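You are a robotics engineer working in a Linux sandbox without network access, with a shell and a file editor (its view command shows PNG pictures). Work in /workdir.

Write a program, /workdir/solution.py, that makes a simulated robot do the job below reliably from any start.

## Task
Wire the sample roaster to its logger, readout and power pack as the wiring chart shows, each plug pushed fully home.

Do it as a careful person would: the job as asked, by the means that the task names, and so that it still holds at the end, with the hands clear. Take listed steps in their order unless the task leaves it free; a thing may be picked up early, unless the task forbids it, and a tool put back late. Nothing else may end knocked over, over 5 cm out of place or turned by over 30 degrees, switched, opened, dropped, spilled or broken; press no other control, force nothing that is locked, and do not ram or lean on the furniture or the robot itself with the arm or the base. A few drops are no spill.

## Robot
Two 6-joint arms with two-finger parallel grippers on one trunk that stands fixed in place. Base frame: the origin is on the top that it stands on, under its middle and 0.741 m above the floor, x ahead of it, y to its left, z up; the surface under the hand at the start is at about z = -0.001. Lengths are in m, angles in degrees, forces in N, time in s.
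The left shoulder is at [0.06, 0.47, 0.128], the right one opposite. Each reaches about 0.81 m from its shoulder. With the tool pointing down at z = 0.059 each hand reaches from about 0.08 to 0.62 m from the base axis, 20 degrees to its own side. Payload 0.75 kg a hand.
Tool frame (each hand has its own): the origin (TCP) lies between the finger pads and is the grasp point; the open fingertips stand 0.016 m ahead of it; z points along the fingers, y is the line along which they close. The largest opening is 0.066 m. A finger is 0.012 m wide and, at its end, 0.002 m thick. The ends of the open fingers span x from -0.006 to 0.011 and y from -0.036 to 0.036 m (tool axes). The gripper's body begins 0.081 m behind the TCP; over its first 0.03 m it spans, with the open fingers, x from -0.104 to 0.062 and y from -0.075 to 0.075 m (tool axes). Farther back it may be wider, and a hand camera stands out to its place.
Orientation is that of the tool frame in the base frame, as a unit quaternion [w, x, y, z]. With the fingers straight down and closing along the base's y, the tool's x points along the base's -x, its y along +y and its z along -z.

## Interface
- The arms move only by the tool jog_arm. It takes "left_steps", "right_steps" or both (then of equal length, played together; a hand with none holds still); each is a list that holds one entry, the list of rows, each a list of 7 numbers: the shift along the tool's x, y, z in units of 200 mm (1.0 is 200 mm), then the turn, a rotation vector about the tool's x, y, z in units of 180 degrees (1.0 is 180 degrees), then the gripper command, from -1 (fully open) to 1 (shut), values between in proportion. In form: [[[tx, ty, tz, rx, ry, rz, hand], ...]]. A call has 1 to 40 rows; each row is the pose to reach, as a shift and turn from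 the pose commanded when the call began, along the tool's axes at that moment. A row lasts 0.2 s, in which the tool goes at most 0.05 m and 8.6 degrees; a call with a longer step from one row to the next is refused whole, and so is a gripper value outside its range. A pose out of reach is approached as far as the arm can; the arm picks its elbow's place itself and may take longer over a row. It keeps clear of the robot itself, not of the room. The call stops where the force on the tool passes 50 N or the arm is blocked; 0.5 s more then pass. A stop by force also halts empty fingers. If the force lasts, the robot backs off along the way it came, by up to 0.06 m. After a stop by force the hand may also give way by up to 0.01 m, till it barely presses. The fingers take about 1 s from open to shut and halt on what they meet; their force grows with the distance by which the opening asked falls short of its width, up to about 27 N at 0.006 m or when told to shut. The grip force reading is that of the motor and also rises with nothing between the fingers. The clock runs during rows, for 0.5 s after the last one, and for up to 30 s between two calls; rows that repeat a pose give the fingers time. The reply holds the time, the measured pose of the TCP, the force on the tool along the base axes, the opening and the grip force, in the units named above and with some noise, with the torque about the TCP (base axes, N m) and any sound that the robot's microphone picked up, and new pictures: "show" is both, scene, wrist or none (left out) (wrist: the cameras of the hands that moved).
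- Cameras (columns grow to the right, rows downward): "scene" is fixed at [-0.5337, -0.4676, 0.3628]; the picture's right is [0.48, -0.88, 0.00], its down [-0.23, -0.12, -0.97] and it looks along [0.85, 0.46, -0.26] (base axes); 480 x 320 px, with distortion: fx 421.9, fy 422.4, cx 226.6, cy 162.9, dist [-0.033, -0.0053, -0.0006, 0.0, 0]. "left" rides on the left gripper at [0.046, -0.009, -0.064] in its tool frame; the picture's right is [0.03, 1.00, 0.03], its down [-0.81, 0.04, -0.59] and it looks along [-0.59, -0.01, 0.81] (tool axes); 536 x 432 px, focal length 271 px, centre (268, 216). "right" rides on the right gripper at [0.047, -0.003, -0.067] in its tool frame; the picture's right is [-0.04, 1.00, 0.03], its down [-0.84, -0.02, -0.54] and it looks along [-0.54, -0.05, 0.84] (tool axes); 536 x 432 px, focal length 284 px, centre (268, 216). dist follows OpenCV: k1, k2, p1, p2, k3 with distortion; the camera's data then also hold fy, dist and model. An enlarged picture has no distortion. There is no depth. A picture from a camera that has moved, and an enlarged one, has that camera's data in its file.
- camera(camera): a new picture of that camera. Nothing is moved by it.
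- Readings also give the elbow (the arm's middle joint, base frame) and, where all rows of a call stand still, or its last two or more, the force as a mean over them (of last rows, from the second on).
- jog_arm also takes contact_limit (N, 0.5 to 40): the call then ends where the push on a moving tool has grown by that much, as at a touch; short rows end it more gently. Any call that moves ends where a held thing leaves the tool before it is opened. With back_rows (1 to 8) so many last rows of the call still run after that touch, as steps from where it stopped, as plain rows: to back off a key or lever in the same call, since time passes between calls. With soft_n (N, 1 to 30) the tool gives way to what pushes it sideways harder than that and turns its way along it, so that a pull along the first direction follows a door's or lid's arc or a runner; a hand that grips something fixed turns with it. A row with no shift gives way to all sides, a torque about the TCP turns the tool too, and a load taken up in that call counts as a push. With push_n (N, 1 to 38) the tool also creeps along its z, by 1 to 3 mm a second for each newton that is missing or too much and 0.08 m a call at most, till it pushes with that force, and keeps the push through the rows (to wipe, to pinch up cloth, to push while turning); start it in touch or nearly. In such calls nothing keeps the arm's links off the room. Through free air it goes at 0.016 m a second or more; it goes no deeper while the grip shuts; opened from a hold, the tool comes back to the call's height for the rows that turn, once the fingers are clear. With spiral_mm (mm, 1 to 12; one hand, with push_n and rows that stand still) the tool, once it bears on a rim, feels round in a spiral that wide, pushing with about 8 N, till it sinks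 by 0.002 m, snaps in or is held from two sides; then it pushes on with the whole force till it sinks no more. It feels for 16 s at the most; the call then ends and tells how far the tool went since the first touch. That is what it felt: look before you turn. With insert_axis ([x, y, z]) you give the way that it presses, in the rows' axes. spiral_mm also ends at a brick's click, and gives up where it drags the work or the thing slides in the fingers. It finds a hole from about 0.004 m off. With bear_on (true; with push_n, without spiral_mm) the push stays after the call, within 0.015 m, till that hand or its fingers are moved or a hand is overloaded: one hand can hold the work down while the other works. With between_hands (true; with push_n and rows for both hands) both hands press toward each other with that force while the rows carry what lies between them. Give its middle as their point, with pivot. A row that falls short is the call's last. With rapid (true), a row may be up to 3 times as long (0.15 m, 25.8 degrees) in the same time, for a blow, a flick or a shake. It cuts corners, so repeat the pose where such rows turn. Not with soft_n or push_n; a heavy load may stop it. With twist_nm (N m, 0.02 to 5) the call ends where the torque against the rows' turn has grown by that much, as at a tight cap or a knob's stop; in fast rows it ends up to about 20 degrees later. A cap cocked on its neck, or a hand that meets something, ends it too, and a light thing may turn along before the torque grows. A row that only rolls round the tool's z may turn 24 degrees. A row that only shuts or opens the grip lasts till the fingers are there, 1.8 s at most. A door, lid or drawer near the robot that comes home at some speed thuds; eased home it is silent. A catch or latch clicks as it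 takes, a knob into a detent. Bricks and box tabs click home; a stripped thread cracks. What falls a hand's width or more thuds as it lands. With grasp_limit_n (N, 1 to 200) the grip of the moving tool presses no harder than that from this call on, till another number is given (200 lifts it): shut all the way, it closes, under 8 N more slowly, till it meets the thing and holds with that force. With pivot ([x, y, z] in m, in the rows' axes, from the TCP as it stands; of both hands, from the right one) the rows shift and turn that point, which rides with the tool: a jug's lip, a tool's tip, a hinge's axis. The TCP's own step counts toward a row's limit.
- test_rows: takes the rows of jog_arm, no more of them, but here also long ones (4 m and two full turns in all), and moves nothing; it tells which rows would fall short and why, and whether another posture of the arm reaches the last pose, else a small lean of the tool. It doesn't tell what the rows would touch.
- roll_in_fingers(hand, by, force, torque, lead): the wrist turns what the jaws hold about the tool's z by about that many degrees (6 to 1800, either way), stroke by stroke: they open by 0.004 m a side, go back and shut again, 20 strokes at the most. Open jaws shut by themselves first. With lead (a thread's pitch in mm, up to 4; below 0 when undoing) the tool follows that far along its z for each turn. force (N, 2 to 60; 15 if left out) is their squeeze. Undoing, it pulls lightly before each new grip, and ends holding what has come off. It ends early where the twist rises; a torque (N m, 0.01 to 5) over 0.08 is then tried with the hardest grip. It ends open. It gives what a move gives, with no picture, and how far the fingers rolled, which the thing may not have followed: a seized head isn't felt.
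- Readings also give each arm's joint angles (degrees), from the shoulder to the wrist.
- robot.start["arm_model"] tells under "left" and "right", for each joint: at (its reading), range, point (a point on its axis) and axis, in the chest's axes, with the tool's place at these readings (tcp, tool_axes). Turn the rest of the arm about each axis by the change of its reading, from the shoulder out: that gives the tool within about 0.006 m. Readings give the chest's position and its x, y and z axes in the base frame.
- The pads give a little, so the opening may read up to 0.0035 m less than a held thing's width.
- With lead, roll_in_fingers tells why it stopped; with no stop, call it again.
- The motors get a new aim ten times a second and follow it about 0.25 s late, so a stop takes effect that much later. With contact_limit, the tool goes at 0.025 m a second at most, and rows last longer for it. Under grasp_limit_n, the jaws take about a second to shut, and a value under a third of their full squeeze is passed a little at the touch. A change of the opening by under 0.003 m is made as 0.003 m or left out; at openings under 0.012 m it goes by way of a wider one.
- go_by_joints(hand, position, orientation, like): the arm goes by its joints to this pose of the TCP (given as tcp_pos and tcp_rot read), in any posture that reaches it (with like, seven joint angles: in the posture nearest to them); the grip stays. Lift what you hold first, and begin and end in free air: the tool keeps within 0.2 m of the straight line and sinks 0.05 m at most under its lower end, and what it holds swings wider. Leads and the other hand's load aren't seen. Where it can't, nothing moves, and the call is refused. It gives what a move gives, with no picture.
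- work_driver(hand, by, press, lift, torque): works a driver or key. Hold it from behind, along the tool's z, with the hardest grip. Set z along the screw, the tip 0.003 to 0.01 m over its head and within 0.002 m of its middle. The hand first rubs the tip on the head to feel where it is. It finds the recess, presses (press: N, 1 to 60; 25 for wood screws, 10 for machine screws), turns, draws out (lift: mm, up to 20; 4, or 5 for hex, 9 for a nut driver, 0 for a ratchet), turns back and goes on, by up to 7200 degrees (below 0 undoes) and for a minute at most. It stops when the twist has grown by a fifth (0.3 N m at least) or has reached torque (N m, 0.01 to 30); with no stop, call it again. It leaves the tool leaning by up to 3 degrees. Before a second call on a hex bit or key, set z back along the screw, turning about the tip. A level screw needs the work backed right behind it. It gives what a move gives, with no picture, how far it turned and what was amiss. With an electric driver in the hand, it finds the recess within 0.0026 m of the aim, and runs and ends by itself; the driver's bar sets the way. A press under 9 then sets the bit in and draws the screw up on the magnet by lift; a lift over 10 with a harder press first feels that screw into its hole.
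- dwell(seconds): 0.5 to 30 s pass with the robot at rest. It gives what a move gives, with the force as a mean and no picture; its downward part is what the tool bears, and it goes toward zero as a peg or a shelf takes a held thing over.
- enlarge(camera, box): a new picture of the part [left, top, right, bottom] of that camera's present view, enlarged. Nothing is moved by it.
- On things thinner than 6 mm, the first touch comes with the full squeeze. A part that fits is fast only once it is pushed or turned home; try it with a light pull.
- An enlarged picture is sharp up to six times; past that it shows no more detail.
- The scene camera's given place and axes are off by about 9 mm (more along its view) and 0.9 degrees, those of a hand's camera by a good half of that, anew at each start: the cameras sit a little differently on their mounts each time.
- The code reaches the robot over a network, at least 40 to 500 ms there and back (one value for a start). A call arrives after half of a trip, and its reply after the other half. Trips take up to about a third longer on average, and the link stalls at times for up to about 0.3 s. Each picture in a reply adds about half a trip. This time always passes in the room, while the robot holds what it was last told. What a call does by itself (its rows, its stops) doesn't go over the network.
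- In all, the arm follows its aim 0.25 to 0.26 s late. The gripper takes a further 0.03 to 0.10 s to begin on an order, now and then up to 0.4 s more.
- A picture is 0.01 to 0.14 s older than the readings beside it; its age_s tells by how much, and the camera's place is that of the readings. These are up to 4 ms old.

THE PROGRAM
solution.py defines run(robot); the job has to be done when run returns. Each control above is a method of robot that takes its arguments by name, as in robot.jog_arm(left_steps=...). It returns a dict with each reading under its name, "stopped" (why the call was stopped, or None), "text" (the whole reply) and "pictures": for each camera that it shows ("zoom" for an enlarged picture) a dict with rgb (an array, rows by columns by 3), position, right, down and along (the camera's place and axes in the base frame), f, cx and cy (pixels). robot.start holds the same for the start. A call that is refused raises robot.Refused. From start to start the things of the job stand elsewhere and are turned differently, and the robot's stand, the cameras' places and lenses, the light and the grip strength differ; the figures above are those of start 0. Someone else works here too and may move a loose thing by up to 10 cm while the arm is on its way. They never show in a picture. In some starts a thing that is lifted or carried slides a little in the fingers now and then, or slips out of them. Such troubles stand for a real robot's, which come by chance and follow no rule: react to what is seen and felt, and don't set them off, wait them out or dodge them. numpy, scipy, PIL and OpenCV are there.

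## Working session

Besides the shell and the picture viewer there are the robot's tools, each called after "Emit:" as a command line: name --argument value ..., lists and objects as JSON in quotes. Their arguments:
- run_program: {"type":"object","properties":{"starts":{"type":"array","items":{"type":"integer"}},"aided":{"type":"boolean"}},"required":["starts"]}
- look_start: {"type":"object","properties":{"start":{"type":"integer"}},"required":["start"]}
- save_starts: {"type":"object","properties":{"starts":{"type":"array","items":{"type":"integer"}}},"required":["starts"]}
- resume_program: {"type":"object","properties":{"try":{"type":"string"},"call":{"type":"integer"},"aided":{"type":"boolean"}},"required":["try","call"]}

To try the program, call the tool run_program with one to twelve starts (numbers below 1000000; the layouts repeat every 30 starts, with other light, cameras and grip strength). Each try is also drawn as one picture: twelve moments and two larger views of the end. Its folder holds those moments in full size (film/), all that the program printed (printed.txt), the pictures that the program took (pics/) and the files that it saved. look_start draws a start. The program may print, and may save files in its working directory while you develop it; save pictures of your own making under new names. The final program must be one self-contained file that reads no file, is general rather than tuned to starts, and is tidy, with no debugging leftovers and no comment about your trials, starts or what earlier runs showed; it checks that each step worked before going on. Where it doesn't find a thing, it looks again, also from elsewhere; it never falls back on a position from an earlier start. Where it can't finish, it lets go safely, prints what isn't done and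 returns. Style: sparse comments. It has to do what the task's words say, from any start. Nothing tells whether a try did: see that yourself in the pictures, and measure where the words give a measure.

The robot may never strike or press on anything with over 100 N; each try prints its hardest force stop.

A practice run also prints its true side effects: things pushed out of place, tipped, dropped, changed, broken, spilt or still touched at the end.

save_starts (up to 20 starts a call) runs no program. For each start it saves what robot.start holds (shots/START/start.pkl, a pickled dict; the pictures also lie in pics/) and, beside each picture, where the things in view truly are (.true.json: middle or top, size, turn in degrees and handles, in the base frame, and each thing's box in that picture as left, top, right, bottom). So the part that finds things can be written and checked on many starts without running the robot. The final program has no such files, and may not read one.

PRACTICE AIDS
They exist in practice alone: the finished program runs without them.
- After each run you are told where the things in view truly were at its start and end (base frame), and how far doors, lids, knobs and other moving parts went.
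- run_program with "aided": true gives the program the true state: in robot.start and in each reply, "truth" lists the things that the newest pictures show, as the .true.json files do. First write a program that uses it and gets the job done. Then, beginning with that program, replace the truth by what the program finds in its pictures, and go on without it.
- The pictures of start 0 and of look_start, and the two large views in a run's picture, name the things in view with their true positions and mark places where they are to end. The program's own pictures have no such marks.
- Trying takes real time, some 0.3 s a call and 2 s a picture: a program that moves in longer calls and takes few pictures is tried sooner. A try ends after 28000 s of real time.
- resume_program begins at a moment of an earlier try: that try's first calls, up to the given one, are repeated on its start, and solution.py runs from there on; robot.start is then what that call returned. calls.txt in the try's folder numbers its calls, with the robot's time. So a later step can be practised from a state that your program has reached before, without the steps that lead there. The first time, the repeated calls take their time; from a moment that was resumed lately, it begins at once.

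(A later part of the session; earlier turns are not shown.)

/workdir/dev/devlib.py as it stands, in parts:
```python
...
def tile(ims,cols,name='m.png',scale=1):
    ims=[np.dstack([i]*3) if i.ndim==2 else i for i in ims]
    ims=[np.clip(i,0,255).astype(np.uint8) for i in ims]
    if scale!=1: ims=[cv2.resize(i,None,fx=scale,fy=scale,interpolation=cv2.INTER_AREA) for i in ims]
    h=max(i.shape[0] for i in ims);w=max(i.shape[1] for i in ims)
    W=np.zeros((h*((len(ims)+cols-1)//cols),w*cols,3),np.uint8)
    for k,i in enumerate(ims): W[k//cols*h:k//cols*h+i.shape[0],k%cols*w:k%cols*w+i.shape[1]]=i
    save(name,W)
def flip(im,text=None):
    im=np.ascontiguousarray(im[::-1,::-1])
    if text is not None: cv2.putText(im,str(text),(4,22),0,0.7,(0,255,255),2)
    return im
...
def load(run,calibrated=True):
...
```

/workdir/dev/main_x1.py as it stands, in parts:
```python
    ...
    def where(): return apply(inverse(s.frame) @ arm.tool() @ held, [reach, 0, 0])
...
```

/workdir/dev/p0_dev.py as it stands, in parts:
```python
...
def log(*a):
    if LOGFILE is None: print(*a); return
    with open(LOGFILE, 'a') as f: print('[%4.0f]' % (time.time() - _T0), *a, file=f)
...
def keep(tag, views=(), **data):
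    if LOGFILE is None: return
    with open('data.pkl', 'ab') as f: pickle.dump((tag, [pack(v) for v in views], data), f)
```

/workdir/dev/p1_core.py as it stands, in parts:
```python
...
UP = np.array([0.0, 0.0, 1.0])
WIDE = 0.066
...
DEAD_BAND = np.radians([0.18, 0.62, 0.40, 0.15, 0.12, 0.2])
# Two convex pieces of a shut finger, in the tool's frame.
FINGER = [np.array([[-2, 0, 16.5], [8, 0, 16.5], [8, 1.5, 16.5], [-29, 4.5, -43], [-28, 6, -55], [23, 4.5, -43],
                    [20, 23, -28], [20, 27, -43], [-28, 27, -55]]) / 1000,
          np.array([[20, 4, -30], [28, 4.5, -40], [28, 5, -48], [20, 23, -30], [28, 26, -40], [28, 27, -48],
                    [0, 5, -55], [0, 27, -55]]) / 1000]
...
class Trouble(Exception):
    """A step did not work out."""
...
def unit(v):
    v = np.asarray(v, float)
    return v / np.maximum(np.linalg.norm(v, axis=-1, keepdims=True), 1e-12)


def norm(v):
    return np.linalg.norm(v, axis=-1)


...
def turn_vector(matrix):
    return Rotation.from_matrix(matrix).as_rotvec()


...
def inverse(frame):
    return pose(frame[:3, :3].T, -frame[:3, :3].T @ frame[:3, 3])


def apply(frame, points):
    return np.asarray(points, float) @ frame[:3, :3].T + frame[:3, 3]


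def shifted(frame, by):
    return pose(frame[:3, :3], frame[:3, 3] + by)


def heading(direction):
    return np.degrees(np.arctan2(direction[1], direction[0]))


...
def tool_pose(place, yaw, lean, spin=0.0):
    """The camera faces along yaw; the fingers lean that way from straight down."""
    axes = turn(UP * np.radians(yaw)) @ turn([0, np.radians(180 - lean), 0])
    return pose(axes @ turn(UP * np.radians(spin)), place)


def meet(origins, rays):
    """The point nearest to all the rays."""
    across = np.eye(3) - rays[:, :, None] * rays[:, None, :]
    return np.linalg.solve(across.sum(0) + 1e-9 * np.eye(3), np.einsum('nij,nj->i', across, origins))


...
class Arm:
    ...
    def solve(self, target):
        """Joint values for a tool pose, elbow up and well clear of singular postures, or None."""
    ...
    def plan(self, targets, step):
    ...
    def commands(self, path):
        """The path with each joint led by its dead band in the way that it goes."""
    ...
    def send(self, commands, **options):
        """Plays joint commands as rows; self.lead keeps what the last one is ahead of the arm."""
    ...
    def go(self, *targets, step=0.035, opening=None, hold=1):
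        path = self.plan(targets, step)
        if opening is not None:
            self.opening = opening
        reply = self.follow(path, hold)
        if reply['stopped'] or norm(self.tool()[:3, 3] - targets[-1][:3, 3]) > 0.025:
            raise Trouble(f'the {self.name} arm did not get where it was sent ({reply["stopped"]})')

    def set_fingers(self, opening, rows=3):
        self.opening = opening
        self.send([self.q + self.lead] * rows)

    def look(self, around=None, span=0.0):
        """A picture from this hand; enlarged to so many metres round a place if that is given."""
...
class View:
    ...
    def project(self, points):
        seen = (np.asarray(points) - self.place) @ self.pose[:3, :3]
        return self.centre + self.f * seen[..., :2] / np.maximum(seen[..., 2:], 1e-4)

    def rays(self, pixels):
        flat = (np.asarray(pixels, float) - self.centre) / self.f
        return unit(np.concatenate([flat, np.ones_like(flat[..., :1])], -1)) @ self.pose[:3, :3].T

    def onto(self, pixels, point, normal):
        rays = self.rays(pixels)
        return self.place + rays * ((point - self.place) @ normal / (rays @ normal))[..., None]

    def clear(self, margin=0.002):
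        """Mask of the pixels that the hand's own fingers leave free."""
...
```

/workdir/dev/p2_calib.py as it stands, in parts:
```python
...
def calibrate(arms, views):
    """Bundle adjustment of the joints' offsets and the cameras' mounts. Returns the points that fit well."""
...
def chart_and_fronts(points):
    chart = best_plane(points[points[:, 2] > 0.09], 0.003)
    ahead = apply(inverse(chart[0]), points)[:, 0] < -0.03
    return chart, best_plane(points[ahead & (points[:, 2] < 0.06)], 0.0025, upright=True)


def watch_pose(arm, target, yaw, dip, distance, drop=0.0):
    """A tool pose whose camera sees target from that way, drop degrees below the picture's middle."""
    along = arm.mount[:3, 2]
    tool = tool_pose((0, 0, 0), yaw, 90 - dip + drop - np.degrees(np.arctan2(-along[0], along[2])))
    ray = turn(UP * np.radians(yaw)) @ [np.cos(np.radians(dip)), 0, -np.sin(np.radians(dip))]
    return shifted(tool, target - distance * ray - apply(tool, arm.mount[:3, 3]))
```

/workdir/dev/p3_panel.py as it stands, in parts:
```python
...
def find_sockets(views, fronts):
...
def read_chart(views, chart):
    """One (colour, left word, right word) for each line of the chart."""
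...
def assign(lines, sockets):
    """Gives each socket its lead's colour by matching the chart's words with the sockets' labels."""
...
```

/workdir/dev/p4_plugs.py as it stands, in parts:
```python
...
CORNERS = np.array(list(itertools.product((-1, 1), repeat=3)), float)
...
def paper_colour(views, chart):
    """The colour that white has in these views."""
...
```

View /workdir/tmp/m.png

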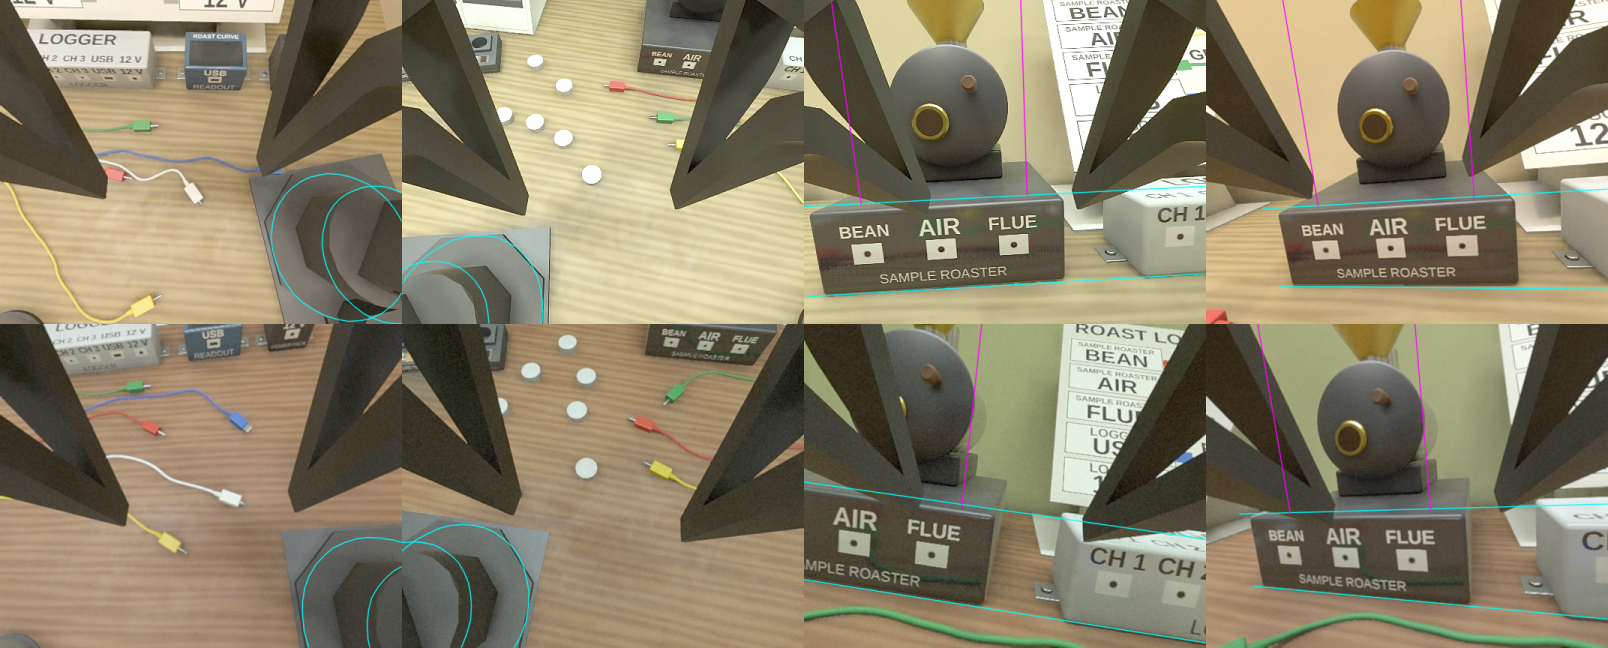

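```bash
cd /workdir && cat > tmp/t.py <<'E'
exec(open('/workdir/dev/devlib.py').read())
arms,R=load(128); D={t:(v,d) for t,v,d in R}
P=D['cal'][1]['points'];(c,cp),(f,fp)=chart_and_fronts(P)
S=find_sockets(D['near'][0],f)
def un(v,x,y): return np.array(v.rgb.shape[1::-1])-np.array([x,y])/.75
a,b=D['near'][0][0],D['near'][0][-1]
for p,q in (((928-804,372-324),(1379-1206,395-324)),):
    print(apply(inverse(S[1].frame),meet(np.array([a.place,b.place]),np.array([a.rays(un(a,*p)),b.rays(un(b,*q))]))))
ims=[]
for v in [D['above'][0][k] for k in (2,6)]+[D['near'][0][0],D['near'][0][4]]:
    im=np.clip(255*(v.rgb/255.)**.6,0,255).astype(np.uint8)
    sq=np.array([[-1,-1,0],[-1,1,0],[1,1,0],[1,-1,0],[-1,-1,0]])*.102+[.06,.47*v.arm.side,.02]
    if v in D['above'][0]: cv2.polylines(im,[v.project(sq).astype(np.int32)],False,(0,255,255),1,cv2.LINE_AA)
    else:
        for x in (.01,.02,.03,.04): cv2.circle(im,tuple(v.project(a.onto(un(a,928-804,372-324),apply(S[1].frame,[x,0,0]),f[:3,0])).astype(int)),1,(0,255,255),-1)
    ims.append(flip(im))
tile(ims,4,scale=.75)
E
python3 tmp/t.py
```

```text
[-0.0663 -0.0672  0.0953]
```

View /workdir/tmp/m.png

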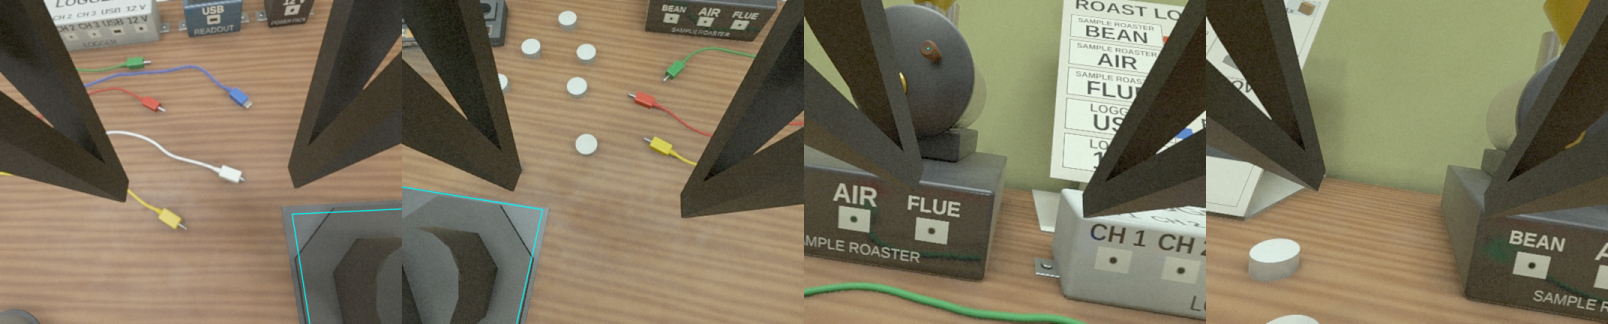

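```bash
cd /workdir && cat > tmp/t.py <<'E'
exec(open('/workdir/dev/devlib.py').read())
arms,R=load(128); D={t:(v,d) for t,v,d in R}
P=D['cal'][1]['points'];(c,cp),(f,fp)=chart_and_fronts(P)
S=find_sockets(D['near'][0],f)
def un(v,x,y): return np.array(v.rgb.shape[1::-1])-np.array([x,y])/.75
a=D['near'][0][0]
ims=[]
pts=[a.onto(un(a,928-804,372-324),apply(S[1].frame,[x,0,0]),f[:3,0]) for x in (0,.02,.04,.06)]
def crop(v,im,p,w): return flip(cv2.resize(cv2.getRectSubPix(im,(w,w*3//4),tuple(v.project(p))),(320,240)))
def ok(v,p):
    q=v.project(p); return 20<q[0]<v.rgb.shape[1]-20 and 20<q[1]<v.rgb.shape[0]-20 and v.clear(0.002)[int(q[1]),int(q[0])]
for v in D['near'][0][2:4]+D['far'][0]:
    if not ok(v,pts[1]) or len(ims)>2: continue
    im=np.clip(255*(v.rgb/255.)**.6,0,255).astype(np.uint8)
    for k,p in enumerate(pts): cv2.circle(im,tuple(v.project(p).astype(int)),0,(255*(k==0),255,255),-1)
    ims.append(crop(v,im,pts[1],100))
arms,R=load(124); D={t:(v,d) for t,v,d in R}
for v in D['above'][0]:
    if ok(v,[.175,-.4,.001]): ims.append(crop(v,v.rgb,[.175,-.4,.001],120))
tile(ims,5)
E
python3 tmp/t.py
```

```text
(no output)
```

View /workdir/tmp/m.png

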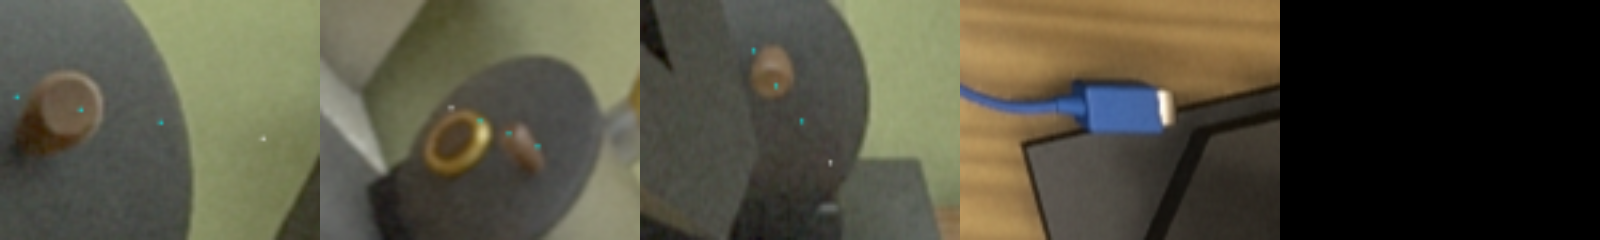

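```bash
cd /workdir
python3 - <<'E'
s=open('/workdir/dev/p1_core.py').read()
s=s.replace('''# Two convex pieces''','''# How far a joint jumps when it breaks loose, and its stiffness in N m a radian.
JUMP = np.radians([0.08, 0.2, 0.17, 0.17, 0.15, 0.2])
STIFFNESS = np.array([66.0, 265.0, 227.0, 70.0, 45.0, 12.0])
# Two convex pieces''')
s=s.replace('''    def set_fingers(self''','''    def nudge(self, target, point, weights):
        """A small move of a point of the tool, by those joints that will upset it least.

        weights: rows that are directions, each as long as a miss along it matters.
        """
        tool = self.tool()
        scaling = np.block([[weights, np.zeros((3, 3))], [np.zeros((3, 3)), 0.016 * np.eye(3)]])
        error = scaling @ np.r_[apply(target, point) - apply(tool, point), turn_vector(target[:3, :3] @ tool[:3, :3].T)]
        effect = scaling @ self.jacobian(self.q + self.offset, apply(tool, point))
        best, least = None, np.inf
        for used in itertools.product((0, 1), repeat=6):
            move = np.linalg.lstsq(effect * used, error, rcond=1e-6)[0] * used
            jumps = JUMP * used * np.where(move * self.lead > 0, 1, 1.4)
            cost = norm(effect @ move - error) ** 2 + ((effect * jumps) ** 2).sum()
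            if any(used) and cost < least:
                best, least = move, cost
        command = np.where(best == 0, self.q + np.clip(self.lead, -0.8 * DEAD_BAND, 0.8 * DEAD_BAND),
                           self.commands([self.q + best])[0])
        self.send([(self.q + self.lead + command) / 2, command])

    def press(self, force, point, by=0.0):
        """Leans on the soft joints so that a point of the tool pushes with this force, then relaxes."""
        jacobian = self.jacobian(self.q + self.offset, apply(self.tool(), point))
        way = np.linalg.solve(jacobian, np.r_[unit(force), 0, 0, 0])
        rest, strain = self.q + way * by, jacobian[:3].T @ force / STIFFNESS
        strain += DEAD_BAND * np.clip(way / 0.5, -1, 1)
        tools = self.tool(), self.tool(rest + strain)
        count = 2 + int(max(norm((tools[1] - tools[0])[:3, 3]) / 0.04, np.abs(strain).sum() / np.radians(8)))
        ramp = list(np.arange(1, count + 1) / count)
        reply = self.send([self.q + part * (rest + strain - self.q) for part in ramp + [1]]
                          + [rest + (1 - part) * strain for part in ramp])
        self.send([self.q])
        return reply

    def set_fingers(self''')
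open('/workdir/dev/p1_core.py','w').write(s)
E
cat > dev/p5_survey.py <<'E'


# ---------------------------------------------------------------- the workplace

# Tool poses (place, yaw, lean, spin) well above the bench that turn every joint, for the calibration.
FIRST_LOOKS = {
    'right': [(0.25, -0.20, 0.24, 0, 35, 0), (0.27, -0.05, 0.20, -20, 20, 0), (0.30, -0.05, 0.14, -25, 55, -30),
              (0.29, -0.20, 0.20, -15, 65, -80), (0.24, -0.20, 0.12, 15, 50, 0), (0.28, -0.29, 0.15, 25, 35, 20)],
    'left': [(0.26, 0.12, 0.24, -20, 35, 0), (0.25, 0.02, 0.22, -10, 20, 0), (0.30, 0.06, 0.15, -5, 60, 70),
             (0.22, 0.08, 0.12, -30, 55, 0), (0.28, 0.18, 0.13, -20, 45, 0), (0.29, 0.21, 0.20, -50, 40, -30)]}
BENCH_LOOKS = [(0.25, 0.08), (0.13, 0.1), (0.16, 0.28), (0.33, 0.24)]
SOCKET_HEIGHT = 0.0315
# Rail, bracket, camera and wrist, as boxes in the tool's frame.
HAND = np.array([[[-25, -75, -95], [25, 75, -72]], [[-104, -23, -135], [0, 23, -95]],
                 [[25, -24, -110], [64, 24, -58]], [[-35, -40, -230], [35, 40, -95]]]) / 1000


def wireframe(corners):
    return np.concatenate([np.linspace(a, b, 12) for a, b in itertools.combinations(corners, 2)])


class Workplace:
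    """The fixed things, and how the hands get about between them."""

    def __init__(self, arms, fronts, chart, sockets, white):
        self.arms, self.fronts, self.chart, self.sockets, self.white = arms, fronts, chart, sockets, white
        self.ahead, self.yaw = fronts[:3, 0], heading(fronts[:3, 0])
        self.row = apply(inverse(fronts), [socket.place for socket in sockets])
        self.level = np.median(self.row[:, 2]) - SOCKET_HEIGHT
        self.finger = np.concatenate([wireframe(part) for part in FINGER])
        self.body = np.concatenate([wireframe(box.mean(0) + CORNERS * (box[1] - box[0]) / 2) for box in HAND])
        self.busy = None

    def local(self, points):
        """Places as depth behind the instruments' fronts, distance to the left and height above the bench."""
        x, y, z = apply(inverse(self.fronts), points).T
        return np.array([x - np.interp(y, self.row[::-1, 1], self.row[::-1, 0]), y, z - self.level]).T

    def clearance(self, tool, opening):
        """How near the hand comes to instruments, chart, seated plugs and the arms' bases."""
        finger = self.finger + [0, opening / 2, 0]
        points = apply(tool, np.concatenate([finger, finger * [1, -1, 1], self.body]))
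        local, roaster = self.local(points), self.row[:3, 1].mean()
        boxes = [([0, self.row[-1, 1] - 0.042, -1], [1, self.row[0, 1] + 0.042, 0.066]),
                 ([0.036, roaster - 0.07, 0], [1, roaster + 0.07, 0.3])]
        boxes += [([-0.04, y - 0.009, 0.024], [0, y + 0.009, 0.039])
                  for socket, y in zip(self.sockets, self.row[:, 1]) if socket.filled]
        gaps = [norm(np.maximum(np.maximum(low - local, local - high), 0)).min() for low, high in boxes]
        for arm, (radius, top) in itertools.product(self.arms, ((0.106, 0.022), (0.075, 0.2))):
            gaps.append(np.maximum(norm((points - arm.points[0])[:, :2]) - radius, points[:, 2] - top).min())
        return min(*gaps, -apply(inverse(self.chart), points)[:, 0].max() - 0.01)

    def admits(self, arm, tool, opening, margin):
        return arm.solve(tool) is not None and self.clearance(tool, opening) > margin

    def raised(self, arm, tool, height, back):
        """The pose brought at least that high and that far from the fronts, and into reach."""
        x, _, z = self.local(tool[:3, 3])
        tool = shifted(tool, max(height - z, 0) * UP - max(back + x, 0) * self.ahead)
        out = (tool[:3, 3] - arm.points[0]) * [1, 1, 0]
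        inward = -unit(out) if norm(out) > 0.35 else unit(out) + UP
        for way in np.arange(0, 0.09, 0.01):
            if arm.solve(shifted(tool, way * inward)) is not None:
                return shifted(tool, way * inward)
        return tool

    def take_way(self, arm, ways, opening, step):
        """Goes along the first of the lists of poses that keeps clear of everything."""
        best, widest = None, 0.0
        ends = [arm.tool(), ways[0][-1]]
        for way in ways:
            if all(arm.solve(tool) is not None for tool in way):
                tools = [arm.tool(q) for q in arm.plan(way, 0.02)]
                gap = min([self.clearance(tool, opening) for tool in tools
                           if min(np.abs(tool - end).max() for end in ends) > 0.03] + [0.012])
                if gap > widest:
                    best, widest = way, gap
                if gap >= 0.012:
                    break
        if best is None:
            raise Trouble(f'the {arm.name} hand has no clear way')
        arm.go(*best, step=step)

    def travel(self, arm, goal, opening):
        """Takes the empty hand to a pose, over the leads, once the other arm is out of the way."""
        if self.busy not in (None, arm):
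            self.retire()
        self.busy, start = arm, arm.tool()
        ways = [[self.raised(arm, start, height, -1), self.raised(arm, start, height, back),
                 self.raised(arm, goal, height, back), self.raised(arm, goal, height, -1), goal]
                for height, back in ((0.1, -1), (0.1, 0.1), (0.14, 0.17))]
        widest, arm.opening = max(arm.opening, opening), opening
        self.take_way(arm, ways, widest, 0.035)

    def retire(self):
        if self.busy:
            self.travel(self.busy, parked(self.busy), WIDE)
            self.busy = None


def parked(arm):
    return tool_pose((0.24, arm.side * 0.42, 0.2), -arm.side * 15, -5)


def watch(arm, target, yaw, dip, distance, drops):
    """A list with the view of target from about that way, or an empty one if the arm cannot get there."""
    for aside, drop in itertools.product((0, -15, 15, -30, 30, -45), drops):
        tool = watch_pose(arm, target, yaw + aside * arm.side, dip, distance, drop)
        if arm.solve(tool) is not None:
            arm.go(tool)
            return [arm.look()]
    return []


def survey(arms):
    """Calibrates the arms and reads chart and labels. Returns the workplace and views of the bench."""
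    left, right = arms
    far, above, near, reading = [], [], [], []
    left.go(parked(left))
    for shift in (0.0, -0.03, 0.02):
        try:
            for arm in (right, left):
                for x, y, z, *angles in FIRST_LOOKS[arm.name]:
                    arm.go(tool_pose((x, y + arm.side * abs(shift), z), *angles))
                    far.append(arm.look())
                for x, y in BENCH_LOOKS:
                    arm.go(tool_pose((x, arm.side * (y + abs(shift)), 0.25), 0, -18))
                    above.append(arm.look())
                arm.go(parked(arm))
            (chart, on_chart), (fronts, _) = chart_and_fronts(calibrate(arms, far + above + reading))
            middle = np.mean(np.percentile(apply(inverse(fronts), on_chart)[:, 1], [1, 99])) + shift
            yaw, centre = heading(fronts[:3, 0]), apply(inverse(chart), apply(fronts, [0, middle, 0]))[1]
            for y in np.arange(0.22, 0.47, 0.06):
                near += watch(left, apply(fronts, [0, middle + y, 0.03]), yaw, 28, 0.17, (20, 0))
            left.go(parked(left))
            for y in np.arange(0.2, -0.29, -0.06):
                near += watch(right, apply(fronts, [0, middle + y, 0.03]), yaw, 28, 0.17, (20, 0))
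            for y in (-0.16, -0.08, 0.02, 0.12):
                target = apply(chart, [0, centre + y, (0.16 + shift - chart[2, 3]) / chart[2, 2]])
                reading += watch(right, target, yaw, 22, 0.3, (8, -8))
            right.go(parked(right))
            points = calibrate(arms, far + above + near + reading)
            keep('far', far); keep('above', above); keep('near', near); keep('reading', reading); keep('cal', cal=[(a.offset, a.mount) for a in arms], points=points)
            return interpret(arms, points, near, reading + far), above
        except Trouble as trouble:
            last = trouble
            log('survey', trouble)
            for arm in arms:
                arm.go(parked(arm))
    raise last


def interpret(arms, points, socket_views, chart_views):
    (chart, _), (fronts, _) = chart_and_fronts(points)
    sockets = assign(read_chart(chart_views, chart), find_sockets(socket_views, fronts))
    return Workplace(arms, fronts, chart, sockets, {arm: paper_colour([view for view in chart_views if view.arm is arm], chart) for arm in arms})
E
cat tmp/t6.py
```

```text
import sys; sys.path.insert(0,'dev')
from devlib import *
import devlib
arms,R=load('runs/009_start19');ims=[];E=[]
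for t,V,d in R:
    if t=='plug':
        tr=d['truth'];F0=level_pose(tr['centre'],tr['yaw']+90)
        t0=time.time();F,s,q=fit_plug(V,F0,1.0,np.array([.01]*3+[.2]*3+[.05]));print(time.time()-t0,(inverse(F0)@F)[:3,3]*1000,np.degrees(turn_vector((inverse(F0)@F)[:3,:3])),s,q)
        for v in V:
            F1,s1,q=fit_plug([v],F,s,np.array([.01]*3+[.2]*3+[1e-4]));print('   ',((inverse(F)@F1)[:3,3]*1000).round(1),np.degrees(turn_vector((inverse(F)@F1)[:3,:3])).round(1),round(q,2))
            E.append((v,F1,s,fit_plug.edges[0]))
def res(x):
    r=[]
    for k,(v,F,s,e) in enumerate(E):
        y=x[4+6*k:10+6*k];box=e[1]==ROUNDING;rad=ROUNDING+x[3]*1e-3
        P=e[0][box]/(BODY-ROUNDING)*(BODY+x[:3]*1e-3-rad)
        r.append(((outline_pixels(v,F@pose(turn(y[3:]*.05),y[:3]*1e-3),s,P,np.full(len(P),rad),e[2][box])-e[3][box])*e[2][box]).sum(1)/e[5]*1e4)
    return np.r_[np.concatenate(r),x[4:]*.3,x[1]*1e3]
o=least_squares(res,np.zeros(4+6*len(E)),loss='cauchy');print(o.x[:4],np.median(abs(o.fun))/10)
for s in (30,1,2,11,14,19):
    arms,R=load(f'runs/008_start{s}');D={t:(v,d) for t,v,d in R}
    (c,cp),(f,fp)=chart_and_fronts(D['cal'][1]['points'])
    truth=[t for t in D['start'][1]['start']['truth'] if 'plug' in t['name']]
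    wh={a:paper_colour([v for v in D['first'][0] if v.arm is a],c) for a in arms};out=[];t0=time.time()
    for k,v in enumerate(D['table'][0]):
        T=Top(v,truth[0]['centre'][2],wh[v.arm],f)
        for col in COLOURS:
            for sc,F in T.plugs(col):
                t=min((t for t in truth if t['name'].startswith(col)),key=lambda t:norm(F[:3,3]-t['centre']))
                out.append('%s%.2f/%d/%d'%(col[0],sc,norm(F[:3,3]-t['centre'])*1000,(heading(F[:3,0])-t['yaw']-90+180)%360-180))
        if k==1:
            m=sum(T.leads[c_][...,None]*np.array(x) for c_,x in zip(COLOURS,([255,0,0],[255,255,0],[0,255,0],[0,80,255],[255,255,255])))+T.seen[...,None]*30
            ims.append(flip(m.clip(0,255).astype(np.uint8),s)[50:450])
    print(s,list(wh.values()),round(time.time()-t0,1),' '.join(sorted(out)))
tile(ims,3,scale=.8)
```

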